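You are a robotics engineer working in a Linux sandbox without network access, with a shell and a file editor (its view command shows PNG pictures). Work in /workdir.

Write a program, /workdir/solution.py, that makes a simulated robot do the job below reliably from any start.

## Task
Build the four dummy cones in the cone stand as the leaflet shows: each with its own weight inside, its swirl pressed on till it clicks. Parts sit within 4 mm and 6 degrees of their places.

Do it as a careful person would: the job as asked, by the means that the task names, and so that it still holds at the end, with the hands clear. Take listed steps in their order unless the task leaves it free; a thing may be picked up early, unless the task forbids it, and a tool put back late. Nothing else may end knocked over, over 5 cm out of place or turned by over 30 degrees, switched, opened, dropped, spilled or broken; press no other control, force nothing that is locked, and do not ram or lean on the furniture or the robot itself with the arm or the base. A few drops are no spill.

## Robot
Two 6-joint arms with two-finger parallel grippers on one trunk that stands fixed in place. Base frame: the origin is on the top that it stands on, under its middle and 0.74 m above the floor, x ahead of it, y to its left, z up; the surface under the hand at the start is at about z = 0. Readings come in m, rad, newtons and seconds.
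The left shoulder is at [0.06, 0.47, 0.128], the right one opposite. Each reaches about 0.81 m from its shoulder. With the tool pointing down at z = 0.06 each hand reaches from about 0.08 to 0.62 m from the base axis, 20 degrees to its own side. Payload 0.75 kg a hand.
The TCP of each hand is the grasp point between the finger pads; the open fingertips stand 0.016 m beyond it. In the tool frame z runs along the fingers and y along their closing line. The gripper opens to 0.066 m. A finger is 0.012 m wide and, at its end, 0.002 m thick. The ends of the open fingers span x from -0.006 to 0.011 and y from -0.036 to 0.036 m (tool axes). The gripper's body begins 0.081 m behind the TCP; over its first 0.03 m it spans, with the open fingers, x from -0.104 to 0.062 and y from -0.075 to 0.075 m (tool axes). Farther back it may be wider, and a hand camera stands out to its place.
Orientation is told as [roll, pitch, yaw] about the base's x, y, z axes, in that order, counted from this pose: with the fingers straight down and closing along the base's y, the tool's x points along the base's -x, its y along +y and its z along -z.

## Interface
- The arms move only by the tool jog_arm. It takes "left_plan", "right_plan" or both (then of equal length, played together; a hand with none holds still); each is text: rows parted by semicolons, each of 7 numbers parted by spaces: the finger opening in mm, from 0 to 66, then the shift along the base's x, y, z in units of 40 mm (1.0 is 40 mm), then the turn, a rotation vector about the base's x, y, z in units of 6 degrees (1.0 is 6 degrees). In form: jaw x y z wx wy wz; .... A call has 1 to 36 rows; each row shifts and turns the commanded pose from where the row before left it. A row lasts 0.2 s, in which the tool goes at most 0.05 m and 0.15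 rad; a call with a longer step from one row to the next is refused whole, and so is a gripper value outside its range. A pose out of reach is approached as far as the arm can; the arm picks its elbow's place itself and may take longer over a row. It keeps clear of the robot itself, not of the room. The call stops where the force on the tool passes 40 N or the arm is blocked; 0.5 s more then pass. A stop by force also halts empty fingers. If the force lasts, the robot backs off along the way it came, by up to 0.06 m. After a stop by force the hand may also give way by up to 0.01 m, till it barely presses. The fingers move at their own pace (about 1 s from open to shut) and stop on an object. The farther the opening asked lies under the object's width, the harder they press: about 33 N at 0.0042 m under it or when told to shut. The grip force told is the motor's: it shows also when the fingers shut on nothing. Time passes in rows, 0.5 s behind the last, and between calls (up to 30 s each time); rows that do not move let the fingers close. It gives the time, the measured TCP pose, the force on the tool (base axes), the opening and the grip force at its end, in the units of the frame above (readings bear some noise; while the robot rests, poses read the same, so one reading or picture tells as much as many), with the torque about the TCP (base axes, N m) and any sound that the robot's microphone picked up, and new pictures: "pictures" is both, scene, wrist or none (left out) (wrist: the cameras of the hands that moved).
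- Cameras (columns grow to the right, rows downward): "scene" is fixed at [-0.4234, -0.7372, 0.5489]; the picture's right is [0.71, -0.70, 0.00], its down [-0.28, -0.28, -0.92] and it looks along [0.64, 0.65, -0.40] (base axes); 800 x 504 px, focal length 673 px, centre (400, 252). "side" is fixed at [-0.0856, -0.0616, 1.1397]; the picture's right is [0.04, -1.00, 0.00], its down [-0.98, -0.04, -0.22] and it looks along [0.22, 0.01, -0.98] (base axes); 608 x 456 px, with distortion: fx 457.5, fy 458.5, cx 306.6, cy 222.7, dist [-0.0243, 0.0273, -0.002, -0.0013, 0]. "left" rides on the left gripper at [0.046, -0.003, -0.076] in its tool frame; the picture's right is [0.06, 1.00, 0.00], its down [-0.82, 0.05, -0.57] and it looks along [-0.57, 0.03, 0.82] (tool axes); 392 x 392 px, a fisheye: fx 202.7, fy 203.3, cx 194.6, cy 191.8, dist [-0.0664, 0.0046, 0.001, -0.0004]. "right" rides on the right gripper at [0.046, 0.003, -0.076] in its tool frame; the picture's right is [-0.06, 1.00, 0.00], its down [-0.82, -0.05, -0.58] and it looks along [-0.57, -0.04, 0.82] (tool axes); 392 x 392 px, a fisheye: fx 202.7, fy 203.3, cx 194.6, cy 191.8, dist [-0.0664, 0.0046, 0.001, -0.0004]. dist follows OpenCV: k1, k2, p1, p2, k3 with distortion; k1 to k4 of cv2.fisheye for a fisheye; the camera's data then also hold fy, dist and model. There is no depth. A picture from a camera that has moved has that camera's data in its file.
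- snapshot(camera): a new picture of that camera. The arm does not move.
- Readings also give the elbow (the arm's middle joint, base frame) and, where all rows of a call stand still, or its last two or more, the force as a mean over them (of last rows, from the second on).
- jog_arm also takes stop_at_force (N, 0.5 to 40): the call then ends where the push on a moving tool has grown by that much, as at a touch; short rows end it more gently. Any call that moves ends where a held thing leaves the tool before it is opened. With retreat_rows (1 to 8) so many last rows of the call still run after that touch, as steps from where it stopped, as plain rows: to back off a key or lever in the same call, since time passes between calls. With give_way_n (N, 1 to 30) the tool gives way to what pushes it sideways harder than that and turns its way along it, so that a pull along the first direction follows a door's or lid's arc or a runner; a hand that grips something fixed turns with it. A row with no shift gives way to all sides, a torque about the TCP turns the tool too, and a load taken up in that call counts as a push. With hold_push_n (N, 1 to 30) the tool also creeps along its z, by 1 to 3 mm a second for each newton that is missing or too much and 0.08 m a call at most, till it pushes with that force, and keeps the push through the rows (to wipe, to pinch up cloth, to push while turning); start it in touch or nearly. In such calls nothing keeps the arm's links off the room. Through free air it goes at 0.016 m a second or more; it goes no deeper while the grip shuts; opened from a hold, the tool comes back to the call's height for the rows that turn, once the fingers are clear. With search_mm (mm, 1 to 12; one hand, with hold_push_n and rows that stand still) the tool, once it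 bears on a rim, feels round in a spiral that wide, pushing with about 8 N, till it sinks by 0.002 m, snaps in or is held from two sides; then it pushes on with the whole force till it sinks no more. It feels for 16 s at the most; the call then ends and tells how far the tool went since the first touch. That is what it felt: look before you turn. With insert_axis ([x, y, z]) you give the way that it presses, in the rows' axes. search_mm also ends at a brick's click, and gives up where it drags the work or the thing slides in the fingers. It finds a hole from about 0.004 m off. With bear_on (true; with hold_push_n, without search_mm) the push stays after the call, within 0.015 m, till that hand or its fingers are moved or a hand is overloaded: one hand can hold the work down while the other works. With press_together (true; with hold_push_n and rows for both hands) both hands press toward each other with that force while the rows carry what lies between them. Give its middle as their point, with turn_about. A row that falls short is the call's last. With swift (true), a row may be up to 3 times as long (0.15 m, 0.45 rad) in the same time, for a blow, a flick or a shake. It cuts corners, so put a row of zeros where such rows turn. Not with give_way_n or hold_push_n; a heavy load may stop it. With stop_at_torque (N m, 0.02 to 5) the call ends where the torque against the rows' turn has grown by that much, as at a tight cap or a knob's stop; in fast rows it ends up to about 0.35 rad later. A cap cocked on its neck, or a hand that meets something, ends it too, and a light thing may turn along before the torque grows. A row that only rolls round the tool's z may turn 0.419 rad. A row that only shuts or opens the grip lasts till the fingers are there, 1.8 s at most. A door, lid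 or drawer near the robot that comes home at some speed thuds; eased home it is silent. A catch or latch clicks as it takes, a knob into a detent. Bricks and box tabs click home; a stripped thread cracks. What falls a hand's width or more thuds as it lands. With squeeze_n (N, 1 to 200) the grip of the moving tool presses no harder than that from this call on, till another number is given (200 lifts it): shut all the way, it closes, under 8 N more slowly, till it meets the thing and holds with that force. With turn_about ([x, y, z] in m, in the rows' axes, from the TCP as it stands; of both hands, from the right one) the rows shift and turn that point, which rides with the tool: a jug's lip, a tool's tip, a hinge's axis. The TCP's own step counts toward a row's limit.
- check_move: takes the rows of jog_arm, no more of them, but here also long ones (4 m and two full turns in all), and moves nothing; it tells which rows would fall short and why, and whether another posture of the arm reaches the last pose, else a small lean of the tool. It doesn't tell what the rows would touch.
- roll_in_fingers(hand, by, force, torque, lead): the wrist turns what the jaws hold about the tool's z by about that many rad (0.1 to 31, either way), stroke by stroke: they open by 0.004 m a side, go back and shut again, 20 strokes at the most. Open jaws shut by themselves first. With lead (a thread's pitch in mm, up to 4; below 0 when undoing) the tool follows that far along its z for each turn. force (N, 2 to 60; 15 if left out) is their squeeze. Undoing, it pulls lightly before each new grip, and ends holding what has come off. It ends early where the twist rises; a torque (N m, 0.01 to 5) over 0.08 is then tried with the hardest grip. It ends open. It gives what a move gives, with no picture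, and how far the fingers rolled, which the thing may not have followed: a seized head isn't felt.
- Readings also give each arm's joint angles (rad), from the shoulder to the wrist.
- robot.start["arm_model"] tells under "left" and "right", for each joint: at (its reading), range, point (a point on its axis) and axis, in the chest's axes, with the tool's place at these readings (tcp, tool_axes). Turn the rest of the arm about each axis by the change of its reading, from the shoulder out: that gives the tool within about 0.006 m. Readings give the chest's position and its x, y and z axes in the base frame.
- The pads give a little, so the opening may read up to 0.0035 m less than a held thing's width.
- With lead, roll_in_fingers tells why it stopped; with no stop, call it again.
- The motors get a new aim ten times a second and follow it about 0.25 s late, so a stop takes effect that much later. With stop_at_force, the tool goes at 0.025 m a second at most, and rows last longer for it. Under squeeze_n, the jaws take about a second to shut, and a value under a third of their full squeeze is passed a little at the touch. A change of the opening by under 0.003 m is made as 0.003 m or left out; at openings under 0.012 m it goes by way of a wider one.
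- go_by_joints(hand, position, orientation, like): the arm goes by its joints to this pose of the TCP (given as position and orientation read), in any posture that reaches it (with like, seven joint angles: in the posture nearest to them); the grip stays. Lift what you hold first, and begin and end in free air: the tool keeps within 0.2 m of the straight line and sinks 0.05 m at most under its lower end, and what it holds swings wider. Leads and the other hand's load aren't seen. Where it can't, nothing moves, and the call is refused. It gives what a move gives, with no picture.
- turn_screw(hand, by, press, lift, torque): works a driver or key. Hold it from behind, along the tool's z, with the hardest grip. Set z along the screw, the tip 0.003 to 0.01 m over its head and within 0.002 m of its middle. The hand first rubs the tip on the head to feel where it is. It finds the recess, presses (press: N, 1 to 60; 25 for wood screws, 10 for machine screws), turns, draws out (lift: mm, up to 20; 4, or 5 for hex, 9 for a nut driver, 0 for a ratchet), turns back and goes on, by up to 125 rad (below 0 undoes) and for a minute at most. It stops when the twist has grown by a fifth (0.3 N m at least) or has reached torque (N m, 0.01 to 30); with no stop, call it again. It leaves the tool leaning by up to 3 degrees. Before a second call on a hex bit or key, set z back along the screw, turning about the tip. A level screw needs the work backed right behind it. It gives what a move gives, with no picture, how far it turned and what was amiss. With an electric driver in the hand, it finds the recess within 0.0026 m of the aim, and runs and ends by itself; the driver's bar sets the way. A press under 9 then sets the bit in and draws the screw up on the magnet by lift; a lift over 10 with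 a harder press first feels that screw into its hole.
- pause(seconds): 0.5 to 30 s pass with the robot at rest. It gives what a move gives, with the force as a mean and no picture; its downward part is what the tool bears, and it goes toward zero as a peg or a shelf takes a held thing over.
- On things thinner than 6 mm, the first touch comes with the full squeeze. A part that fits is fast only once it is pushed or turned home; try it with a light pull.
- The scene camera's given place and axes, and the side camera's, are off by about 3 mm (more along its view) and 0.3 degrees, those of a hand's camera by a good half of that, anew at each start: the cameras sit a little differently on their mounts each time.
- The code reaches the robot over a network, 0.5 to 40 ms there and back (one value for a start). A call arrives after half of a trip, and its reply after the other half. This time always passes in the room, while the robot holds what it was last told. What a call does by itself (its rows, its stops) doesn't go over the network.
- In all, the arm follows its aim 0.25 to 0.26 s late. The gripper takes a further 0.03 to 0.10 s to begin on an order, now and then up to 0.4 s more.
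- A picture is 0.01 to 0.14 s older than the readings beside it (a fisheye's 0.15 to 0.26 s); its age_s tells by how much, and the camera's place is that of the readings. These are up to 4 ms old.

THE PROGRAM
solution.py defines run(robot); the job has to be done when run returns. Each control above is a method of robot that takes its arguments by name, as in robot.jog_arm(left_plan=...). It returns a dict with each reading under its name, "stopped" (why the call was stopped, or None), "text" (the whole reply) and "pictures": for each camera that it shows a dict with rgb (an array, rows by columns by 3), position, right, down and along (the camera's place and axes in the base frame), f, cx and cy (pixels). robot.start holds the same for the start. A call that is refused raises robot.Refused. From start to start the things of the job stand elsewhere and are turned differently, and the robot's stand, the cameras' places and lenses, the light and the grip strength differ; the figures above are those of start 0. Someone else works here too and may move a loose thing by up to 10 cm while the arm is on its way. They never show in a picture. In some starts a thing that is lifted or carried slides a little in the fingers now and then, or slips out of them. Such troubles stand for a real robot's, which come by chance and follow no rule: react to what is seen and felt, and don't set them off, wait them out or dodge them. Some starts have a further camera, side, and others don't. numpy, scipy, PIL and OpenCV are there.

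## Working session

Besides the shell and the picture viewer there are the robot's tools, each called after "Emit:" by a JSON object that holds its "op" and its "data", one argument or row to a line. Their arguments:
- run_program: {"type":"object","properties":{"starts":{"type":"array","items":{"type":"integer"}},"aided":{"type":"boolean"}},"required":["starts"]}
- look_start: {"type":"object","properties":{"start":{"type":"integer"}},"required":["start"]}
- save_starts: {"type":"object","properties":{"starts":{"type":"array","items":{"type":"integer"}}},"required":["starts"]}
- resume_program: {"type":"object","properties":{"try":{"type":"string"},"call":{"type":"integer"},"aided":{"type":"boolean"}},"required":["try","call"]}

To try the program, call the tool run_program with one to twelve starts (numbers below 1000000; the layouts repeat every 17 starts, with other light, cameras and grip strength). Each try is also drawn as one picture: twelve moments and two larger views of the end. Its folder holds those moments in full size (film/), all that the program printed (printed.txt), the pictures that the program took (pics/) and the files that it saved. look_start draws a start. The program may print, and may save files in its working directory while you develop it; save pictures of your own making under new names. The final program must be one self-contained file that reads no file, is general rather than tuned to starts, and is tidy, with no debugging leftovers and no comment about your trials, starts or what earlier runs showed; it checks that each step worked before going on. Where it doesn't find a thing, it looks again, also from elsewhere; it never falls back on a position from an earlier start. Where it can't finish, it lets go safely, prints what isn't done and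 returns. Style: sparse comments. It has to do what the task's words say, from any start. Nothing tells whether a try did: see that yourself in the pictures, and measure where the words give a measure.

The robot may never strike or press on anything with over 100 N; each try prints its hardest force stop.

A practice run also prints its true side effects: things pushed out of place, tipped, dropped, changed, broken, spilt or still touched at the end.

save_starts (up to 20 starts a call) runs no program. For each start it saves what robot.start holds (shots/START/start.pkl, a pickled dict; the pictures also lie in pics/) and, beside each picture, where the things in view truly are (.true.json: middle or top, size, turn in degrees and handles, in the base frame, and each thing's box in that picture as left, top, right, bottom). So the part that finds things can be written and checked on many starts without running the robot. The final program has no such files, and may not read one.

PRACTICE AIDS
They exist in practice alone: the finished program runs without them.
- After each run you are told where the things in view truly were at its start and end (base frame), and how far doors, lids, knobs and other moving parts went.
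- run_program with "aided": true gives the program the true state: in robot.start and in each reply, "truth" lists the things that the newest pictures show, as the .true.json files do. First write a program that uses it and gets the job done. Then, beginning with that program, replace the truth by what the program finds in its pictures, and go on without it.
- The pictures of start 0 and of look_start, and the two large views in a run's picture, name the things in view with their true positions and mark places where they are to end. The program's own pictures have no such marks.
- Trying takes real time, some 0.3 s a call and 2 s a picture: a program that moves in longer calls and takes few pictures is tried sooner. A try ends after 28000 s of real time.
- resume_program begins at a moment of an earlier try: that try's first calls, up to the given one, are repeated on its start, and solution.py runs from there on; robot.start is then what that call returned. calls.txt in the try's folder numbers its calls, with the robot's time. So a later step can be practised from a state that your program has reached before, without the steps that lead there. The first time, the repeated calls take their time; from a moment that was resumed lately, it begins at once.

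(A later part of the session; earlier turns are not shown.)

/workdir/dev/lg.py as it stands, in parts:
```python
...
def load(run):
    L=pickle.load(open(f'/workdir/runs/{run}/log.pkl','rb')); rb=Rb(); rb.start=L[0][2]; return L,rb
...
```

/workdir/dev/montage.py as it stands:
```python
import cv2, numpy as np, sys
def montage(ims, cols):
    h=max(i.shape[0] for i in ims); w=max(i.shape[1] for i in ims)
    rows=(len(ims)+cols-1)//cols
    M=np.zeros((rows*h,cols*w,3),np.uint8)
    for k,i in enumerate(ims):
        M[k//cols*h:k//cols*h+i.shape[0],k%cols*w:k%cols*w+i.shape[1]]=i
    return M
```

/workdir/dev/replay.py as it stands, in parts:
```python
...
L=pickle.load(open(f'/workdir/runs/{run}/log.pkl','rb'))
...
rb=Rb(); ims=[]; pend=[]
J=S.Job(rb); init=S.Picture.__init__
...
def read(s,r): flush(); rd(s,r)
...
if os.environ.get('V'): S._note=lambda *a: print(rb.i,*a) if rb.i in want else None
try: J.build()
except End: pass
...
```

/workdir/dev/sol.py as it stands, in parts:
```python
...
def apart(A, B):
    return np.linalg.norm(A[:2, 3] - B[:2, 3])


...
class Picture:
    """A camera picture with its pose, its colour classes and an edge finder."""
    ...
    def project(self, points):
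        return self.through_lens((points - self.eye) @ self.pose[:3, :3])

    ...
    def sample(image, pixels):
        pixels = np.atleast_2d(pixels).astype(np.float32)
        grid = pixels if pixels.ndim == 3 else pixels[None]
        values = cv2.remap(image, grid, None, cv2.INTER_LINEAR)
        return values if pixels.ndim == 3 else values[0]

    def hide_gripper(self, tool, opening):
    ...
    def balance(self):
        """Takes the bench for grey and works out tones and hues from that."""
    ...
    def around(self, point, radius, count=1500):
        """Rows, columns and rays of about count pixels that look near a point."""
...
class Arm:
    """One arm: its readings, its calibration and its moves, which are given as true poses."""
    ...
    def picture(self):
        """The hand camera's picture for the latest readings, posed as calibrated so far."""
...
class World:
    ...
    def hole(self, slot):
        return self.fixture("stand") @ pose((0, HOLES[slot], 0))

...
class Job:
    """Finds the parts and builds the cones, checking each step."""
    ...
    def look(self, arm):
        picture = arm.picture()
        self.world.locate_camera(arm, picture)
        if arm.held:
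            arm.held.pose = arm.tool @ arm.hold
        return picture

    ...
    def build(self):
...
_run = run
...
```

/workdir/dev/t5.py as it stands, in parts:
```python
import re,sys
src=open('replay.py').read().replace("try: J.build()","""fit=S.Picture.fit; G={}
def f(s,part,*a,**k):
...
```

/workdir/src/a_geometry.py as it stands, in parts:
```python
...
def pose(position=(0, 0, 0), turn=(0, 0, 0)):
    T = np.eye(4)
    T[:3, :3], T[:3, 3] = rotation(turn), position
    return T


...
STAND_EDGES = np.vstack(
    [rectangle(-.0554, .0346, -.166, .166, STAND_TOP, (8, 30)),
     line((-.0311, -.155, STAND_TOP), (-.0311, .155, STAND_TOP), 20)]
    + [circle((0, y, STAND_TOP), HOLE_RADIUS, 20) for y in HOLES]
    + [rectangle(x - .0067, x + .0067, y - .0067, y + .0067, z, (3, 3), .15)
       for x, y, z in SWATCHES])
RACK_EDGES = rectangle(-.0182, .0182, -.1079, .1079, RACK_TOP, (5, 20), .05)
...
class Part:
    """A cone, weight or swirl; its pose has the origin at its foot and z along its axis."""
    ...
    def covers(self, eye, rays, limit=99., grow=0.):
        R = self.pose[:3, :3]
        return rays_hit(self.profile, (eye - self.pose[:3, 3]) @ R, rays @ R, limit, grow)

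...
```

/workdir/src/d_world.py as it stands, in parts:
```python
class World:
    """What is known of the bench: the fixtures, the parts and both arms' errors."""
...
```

View /workdir/v/a.png

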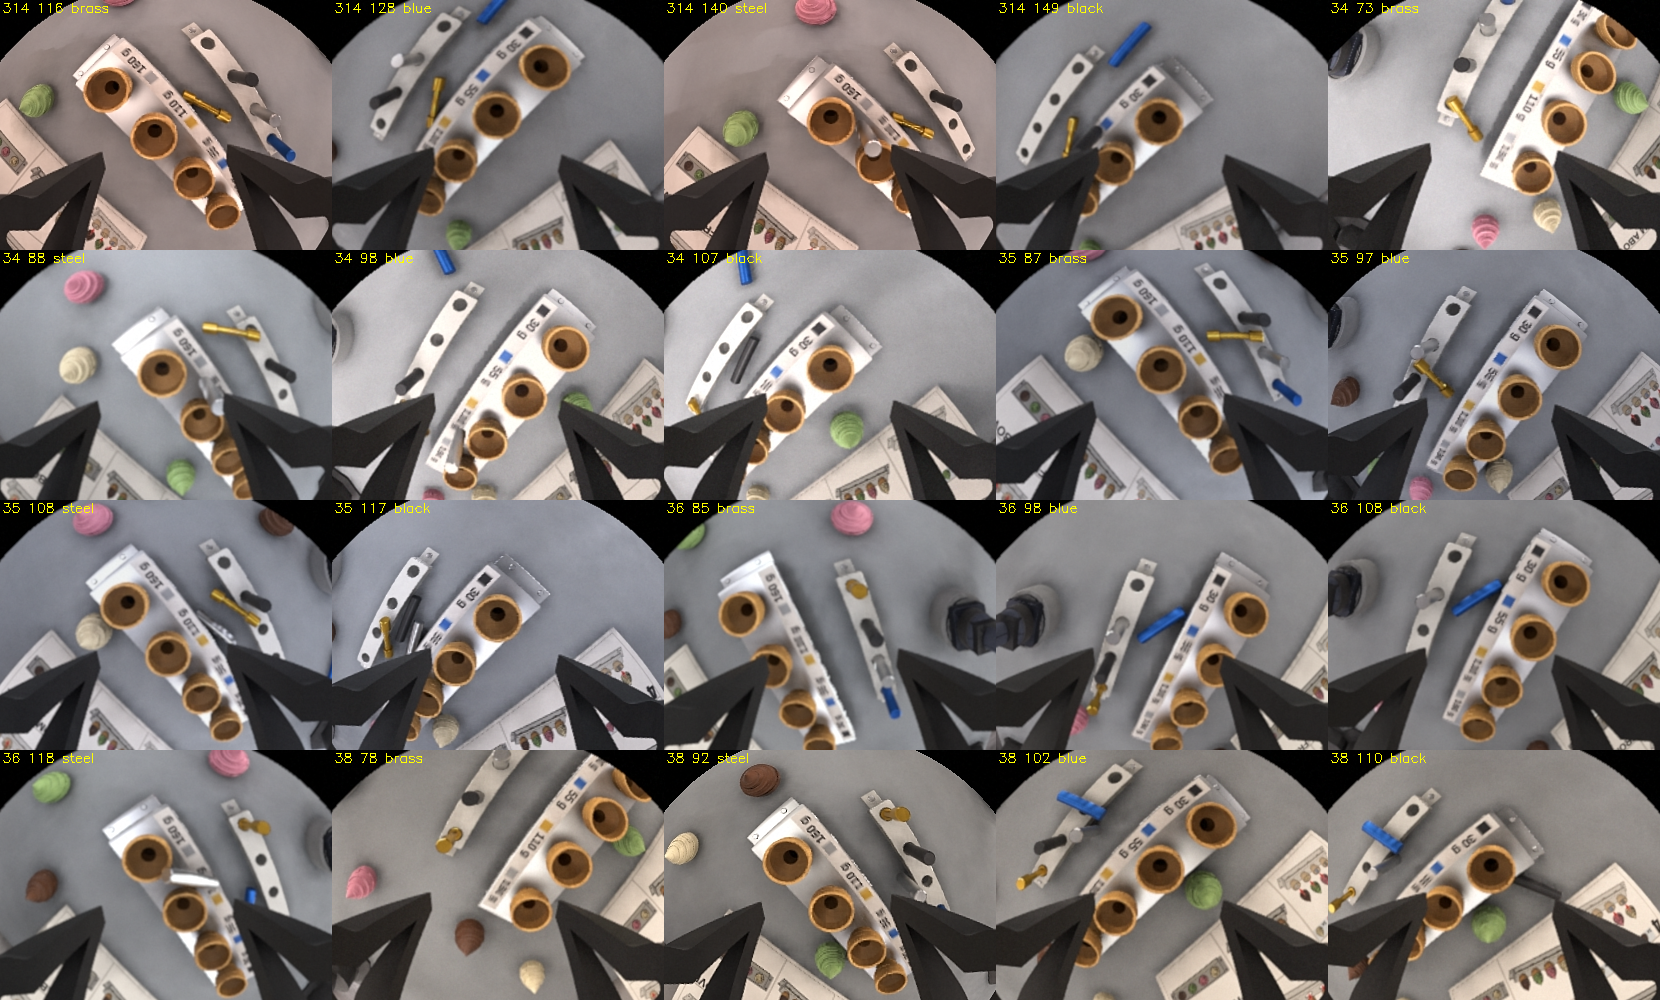

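```bash
cd /workdir/dev; nproc; cat > t7.py <<'E'
# dumps in-hand cases: (picture, arm, world, previous picture)
import re,sys,copy
src=open('replay.py').read().replace("try: J.build()","""
sys.modules['old']=S
fih=S.World.find_in_hand; out=[]; last=[None,None]; pic=S.Arm.picture
def p2(s):
    p=pic(s); last[:]=last[1],p; return p
S.Arm.picture=p2
def f(s,picture,arm,pivot):
    d=dict(i=rb.i,side=arm.side,cam=picture.pose.copy(),tool=arm.tool,opening=arm.opening,state=s.state.copy(),leaflet=s.leaflet,parts=[(p.name,p.pose.copy(),p.place) for p in s.parts],prev=last[0].light.astype(np.float16),pivot=pivot)
    d['data']=L[rb.i][2]['pictures'][arm.side]
    q=fih(s,picture,arm,pivot); d['after']=arm.held.pose.copy(); out.append(d); return q
S.World.find_in_hand=f
try: J.build()""")
exec(src)
pickle.dump(out,open(f'/workdir/v/hand_{run}.pkl','wb'))
E
ls ../runs | grep -E '^01[01]_' | OMP_NUM_THREADS=1 timeout 550 xargs -P 4 -I{} python3 t7.py {}; ls ../v/hand* | wc -l
```

```text
2
home: 12
home: 12
home: 12
home: 12
home: 12
home: 12
home: 12
home: 12
 self.fit_next(kind), lambda: not self.open_slots(kind), 4)
    ~~~~~~~~~~~~~~^^^^^^^^^^^^^^^^^^^^^^^^^^^^^^^^^^^^^^^^^^^^^^^^^^^^^^^^^^^^^^^^^^^
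  File "/workdir/runs/011_start18/sol.py", line 1511, in persevere
    step()
    ~~~~^^
  File "/workdir/runs/011_start18/sol.py", line 1524, in <lambda>
    self.persevere(lambda: self.fit_next(kind), lambda: not self.open_slots(kind), 4)
                           ~~~~~~~~~~~~~^^^^^^
  File "/workdir/runs/011_start18/sol.py", line 1454, in fit_next
    if self.lacking([kind]): raise RuntimeError('lost %s' % self.lacking([kind]))  # DEV
                             ^^^^^^^^^^^^^^^^^^^^^^^^^^^^^^^^^^^^^^^^^^^^^^^^^^^^
RuntimeError: lost ['brass']

home: 12
home: 12
home: 12
: self.fit_next(kind), lambda: not self.open_slots(kind), 4)
    ~~~~~~~~~~~~~~^^^^^^^^^^^^^^^^^^^^^^^^^^^^^^^^^^^^^^^^^^^^^^^^^^^^^^^^^^^^^^^^^^^
  File "/workdir/runs/011_start21/sol.py", line 1511, in persevere
    step()
    ~~~~^^
  File "/workdir/runs/011_start21/sol.py", line 1524, in <lambda>
    self.persevere(lambda: self.fit_next(kind), lambda: not self.open_slots(kind), 4)
                           ~~~~~~~~~~~~~^^^^^^
  File "/workdir/runs/011_start21/sol.py", line 1454, in fit_next
    if self.lacking([kind]): raise RuntimeError('lost %s' % self.lacking([kind]))  # DEV
                             ^^^^^^^^^^^^^^^^^^^^^^^^^^^^^^^^^^^^^^^^^^^^^^^^^^^^
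RuntimeError: lost ['cone']

home: 12
home: 12
home: 12
home: 12
home: 12
home: 12
: self.fit_next(kind), lambda: not self.open_slots(kind), 4)
    ~~~~~~~~~~~~~~^^^^^^^^^^^^^^^^^^^^^^^^^^^^^^^^^^^^^^^^^^^^^^^^^^^^^^^^^^^^^^^^^^^
  File "/workdir/runs/011_start26/sol.py", line 1511, in persevere
    step()
    ~~~~^^
  File "/workdir/runs/011_start26/sol.py", line 1524, in <lambda>
    self.persevere(lambda: self.fit_next(kind), lambda: not self.open_slots(kind), 4)
                           ~~~~~~~~~~~~~^^^^^^
  File "/workdir/runs/011_start26/sol.py", line 1454, in fit_next
    if self.lacking([kind]): raise RuntimeError('lost %s' % self.lacking([kind]))  # DEV
                             ^^^^^^^^^^^^^^^^^^^^^^^^^^^^^^^^^^^^^^^^^^^^^^^^^^^^
RuntimeError: lost ['blue']

home: 12
21
```

```bash
cd /workdir/dev; cat > hc.py <<'E'
from lg import *; import glob
class A: pass
def cases():
    for f in sorted(glob.glob('/workdir/v/hand_*.pkl')):
        for d in pickle.load(open(f,'rb')):
            p=Picture(d['data']); p.balance(); p.pose=d['cam']; p.hide_gripper(d['tool'],d['opening'])
            a=A(); W=World([a,A()]); W.state=d['state']; W.fixtures={'stand':STAND_EDGES,'rack':RACK_EDGES}; W.leaflet=d['leaflet']
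            W.parts=[Part(*q) for q in d['parts']]; a.held=[q for q in W.parts if q.place=='hand'][0]; a.tool=d['tool']; a.opening=d['opening']
            yield f[16:-4],d,p,a,W
E
cat > t8.py <<'E'
from hc import *
R={}; last=None
for run,d,p,a,W in cases():
    part=a.held; first=(run,part.name,d['i']-1)!=last; last=(run,part.name,d['i'])
    r,c,rays=p.around(part.middle,.06,6000); m=part.covers(p.eye,rays,grow=-.003)&(cv2.erode(p.clear,np.ones((11,11)))[r,c]>0); r,c=r[m],c[m]
    hp=lambda l:cv2.GaussianBlur(l,(0,0),.7)-cv2.GaussianBlur(l,(0,0),2.5)
    x=hp(p.light)[r,c]; Y=hp(d['prev'].astype(np.float32))
    C=np.array([[np.corrcoef(x,Y[r+i,c+j])[0,1] for j in range(-6,7)] for i in range(-9,10)])
    i,j=np.unravel_index(C[3:-3].argmax(),C[3:-3].shape)
    R.setdefault((part.name,first),[]).append((C[i+3,j],max(C[i,j],C[i+6,j])))
for k in sorted(R):
    v=np.array(R[k]); print(k,len(v),'peak',(np.percentile(v[:,0],[0,10,25,50,90])*100).round(),'3px',(np.percentile(v[:,1],[50,90,100])*100).round())
E
OMP_NUM_THREADS=1 python3 t8.py
```

```text
('black', False) 18 peak [37. 58. 77. 85. 97.] 3px [23. 41. 48.]
('black', True) 18 peak [ 8. 20. 30. 41. 59.] 3px [20. 23. 33.]
('blue', False) 22 peak [49. 89. 92. 96. 99.] 3px [-0. 15. 36.]
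('blue', True) 22 peak [10. 21. 26. 52. 91.] 3px [ 6. 18. 30.]
('brass', False) 18 peak [86. 92. 95. 96. 98.] 3px [-5. 15. 20.]
('brass', True) 18 peak [24. 37. 44. 57. 75.] 3px [ 5. 16. 18.]
('brown', False) 20 peak [87. 92. 95. 97. 99.] 3px [14. 29. 30.]
('brown', True) 20 peak [10. 40. 60. 76. 86.] 3px [11. 29. 31.]
('cone', False) 104 peak [82. 88. 92. 95. 98.] 3px [20. 27. 34.]
('cone', True) 104 peak [ 7. 48. 72. 79. 88.] 3px [26. 35. 76.]
('cream', False) 30 peak [87. 90. 93. 96. 99.] 3px [ 2. 17. 28.]
('cream', True) 30 peak [ 7. 17. 51. 63. 85.] 3px [ 0. 11. 35.]
('green', False) 18 peak [94. 95. 96. 97. 99.] 3px [ 3. 15. 18.]
('green', True) 18 peak [32. 45. 69. 70. 80.] 3px [ 6. 17. 19.]
('pink', False) 19 peak [90. 95. 96. 97. 98.] 3px [-7.  8. 14.]
('pink', True) 19 peak [27. 56. 61. 75. 83.] 3px [-0.  9. 15.]
('steel', False) 19 peak [88. 96. 97. 99. 99.] 3px [-2. 12. 30.]
('steel', True) 19 peak [17. 39. 48. 73. 87.] 3px [ 1.  9. 15.]
```

```bash
cd /workdir/dev; cat > t9.py <<'E'
# dumps the world and the pictures after the last drop of a drop run
import sys,pickle,importlib.util,numpy as np
run=sys.argv[1]
spec=importlib.util.spec_from_file_location('old',f'/workdir/runs/{run}/sol.py'); S=importlib.util.module_from_spec(spec); spec.loader.exec_module(S)
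L=pickle.load(open(f'/workdir/runs/{run}/log.pkl','rb'))
class End(BaseException): pass
class Rb:
    start=L[0][2]; i=0
    class Refused(Exception): pass
    def __getattr__(s,name):
        def call(**kw):
            s.i+=1
            if s.i>=len(L): raise End
            assert L[s.i][0]==name
            return L[s.i][2]
        return call
rb=Rb(); pics=[]; drops=[]; look=S.Job.look; job=[0]
def f(s,arm):
    job[0]=s; p=look(s,arm)
    if drops: pics.append(dict(i=rb.i,data=L[rb.i][2]['pictures'][arm.side],cam=p.pose.copy(),tool=arm.tool,opening=arm.opening,held=bool(arm.held)))
    return p
S.Job.look=f
S._note=lambda *a: drops.append((rb.i,a[1])) if a[0]=='DROP' else None
try: S._run(rb)
except End: pass
W=job[0].world
for i,(n,k,r,d) in enumerate(L):
    if n=='snapshot' and i>drops[-1][0] and k['camera'] in('scene','side'): pics.append(dict(i=i,data=r['pictures'][k['camera']],cam=None,held=False))
T={}
for n,k,r,dt in L[-8:]:
    for x in r.get('truth') or []: T[tuple(np.round(x['centre'],2))]=x
pickle.dump(dict(pics=pics,drops=drops,state=W.state,leaflet=W.leaflet,parts=[(p.name,p.pose,p.place) for p in W.parts],truth=list(T.values())),open(f'/workdir/v/drop_{run}.pkl','wb'))
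E
ls ../runs | grep -E '^01[234]_' | OMP_NUM_THREADS=1 timeout 550 xargs -P 2 -I{} python3 t9.py {} 2>&1 | tail -5
cat > dc.py <<'E'
from lg import *; import glob
class A: pass
def drop(run):
    D=pickle.load(open(f'/workdir/v/drop_{run}.pkl','rb')); L0=pickle.load(open('/workdir/shots/0/start.pkl','rb')); rb=Rb(); rb.start=L0
    W=World([Arm(rb,'left'),Arm(rb,'right')]); W.state=D['state']; W.fixtures={'stand':STAND_EDGES,'rack':RACK_EDGES}; W.leaflet=D['leaflet']
    W.parts=[Part(*q) for q in D['parts'] if q[2]!='gone']; P=[]
    for q in W.parts:
        if q.place=='stand': q.slot=min(range(4),key=lambda s:apart(W.hole(s),q.pose)); q.home=True
    for d in D['pics']:
        if d['i']<=D['drops'][-1][0] or d['held']: continue
        p=Picture(d['data']); p.balance(); p.i=d['i']
        if d['cam'] is not None: p.pose=d['cam']; p.hide_gripper(d['tool'],d['opening'])
        P.append(p)
    return D,W,P
E
cat > t10.py <<'E'
from dc import *
ims=[]
for run,c in ('013_start14',(.373,-.08,.081)),('013_start4',(.308,-.019,.081)),('013_start5',(.271,-.01,.009)),('013_start6',(.261,-.07,.07)),('013_start8',(.288,.059,.04)):
    D,W,P=drop(run); n=0
    for p in sorted(P,key=lambda p:np.linalg.norm(p.eye-c)/p.focal[0]):
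        u=p.project(np.array(c))
        if p.sample(p.clear,u)[0] and n<6:
            n+=1; ims.append(cv2.resize(cv2.getRectSubPix(p.rgb[...,::-1].astype(np.uint8),(110,80),tuple(map(float,u))),None,fx=2.2,fy=2.2,interpolation=cv2.INTER_CUBIC))
    ims+=[ims[0]*0]*(6-n)
cv2.imwrite('../v/a.png',montage(ims,6))
E
python3 t10.py
```

```text
home: 4
```

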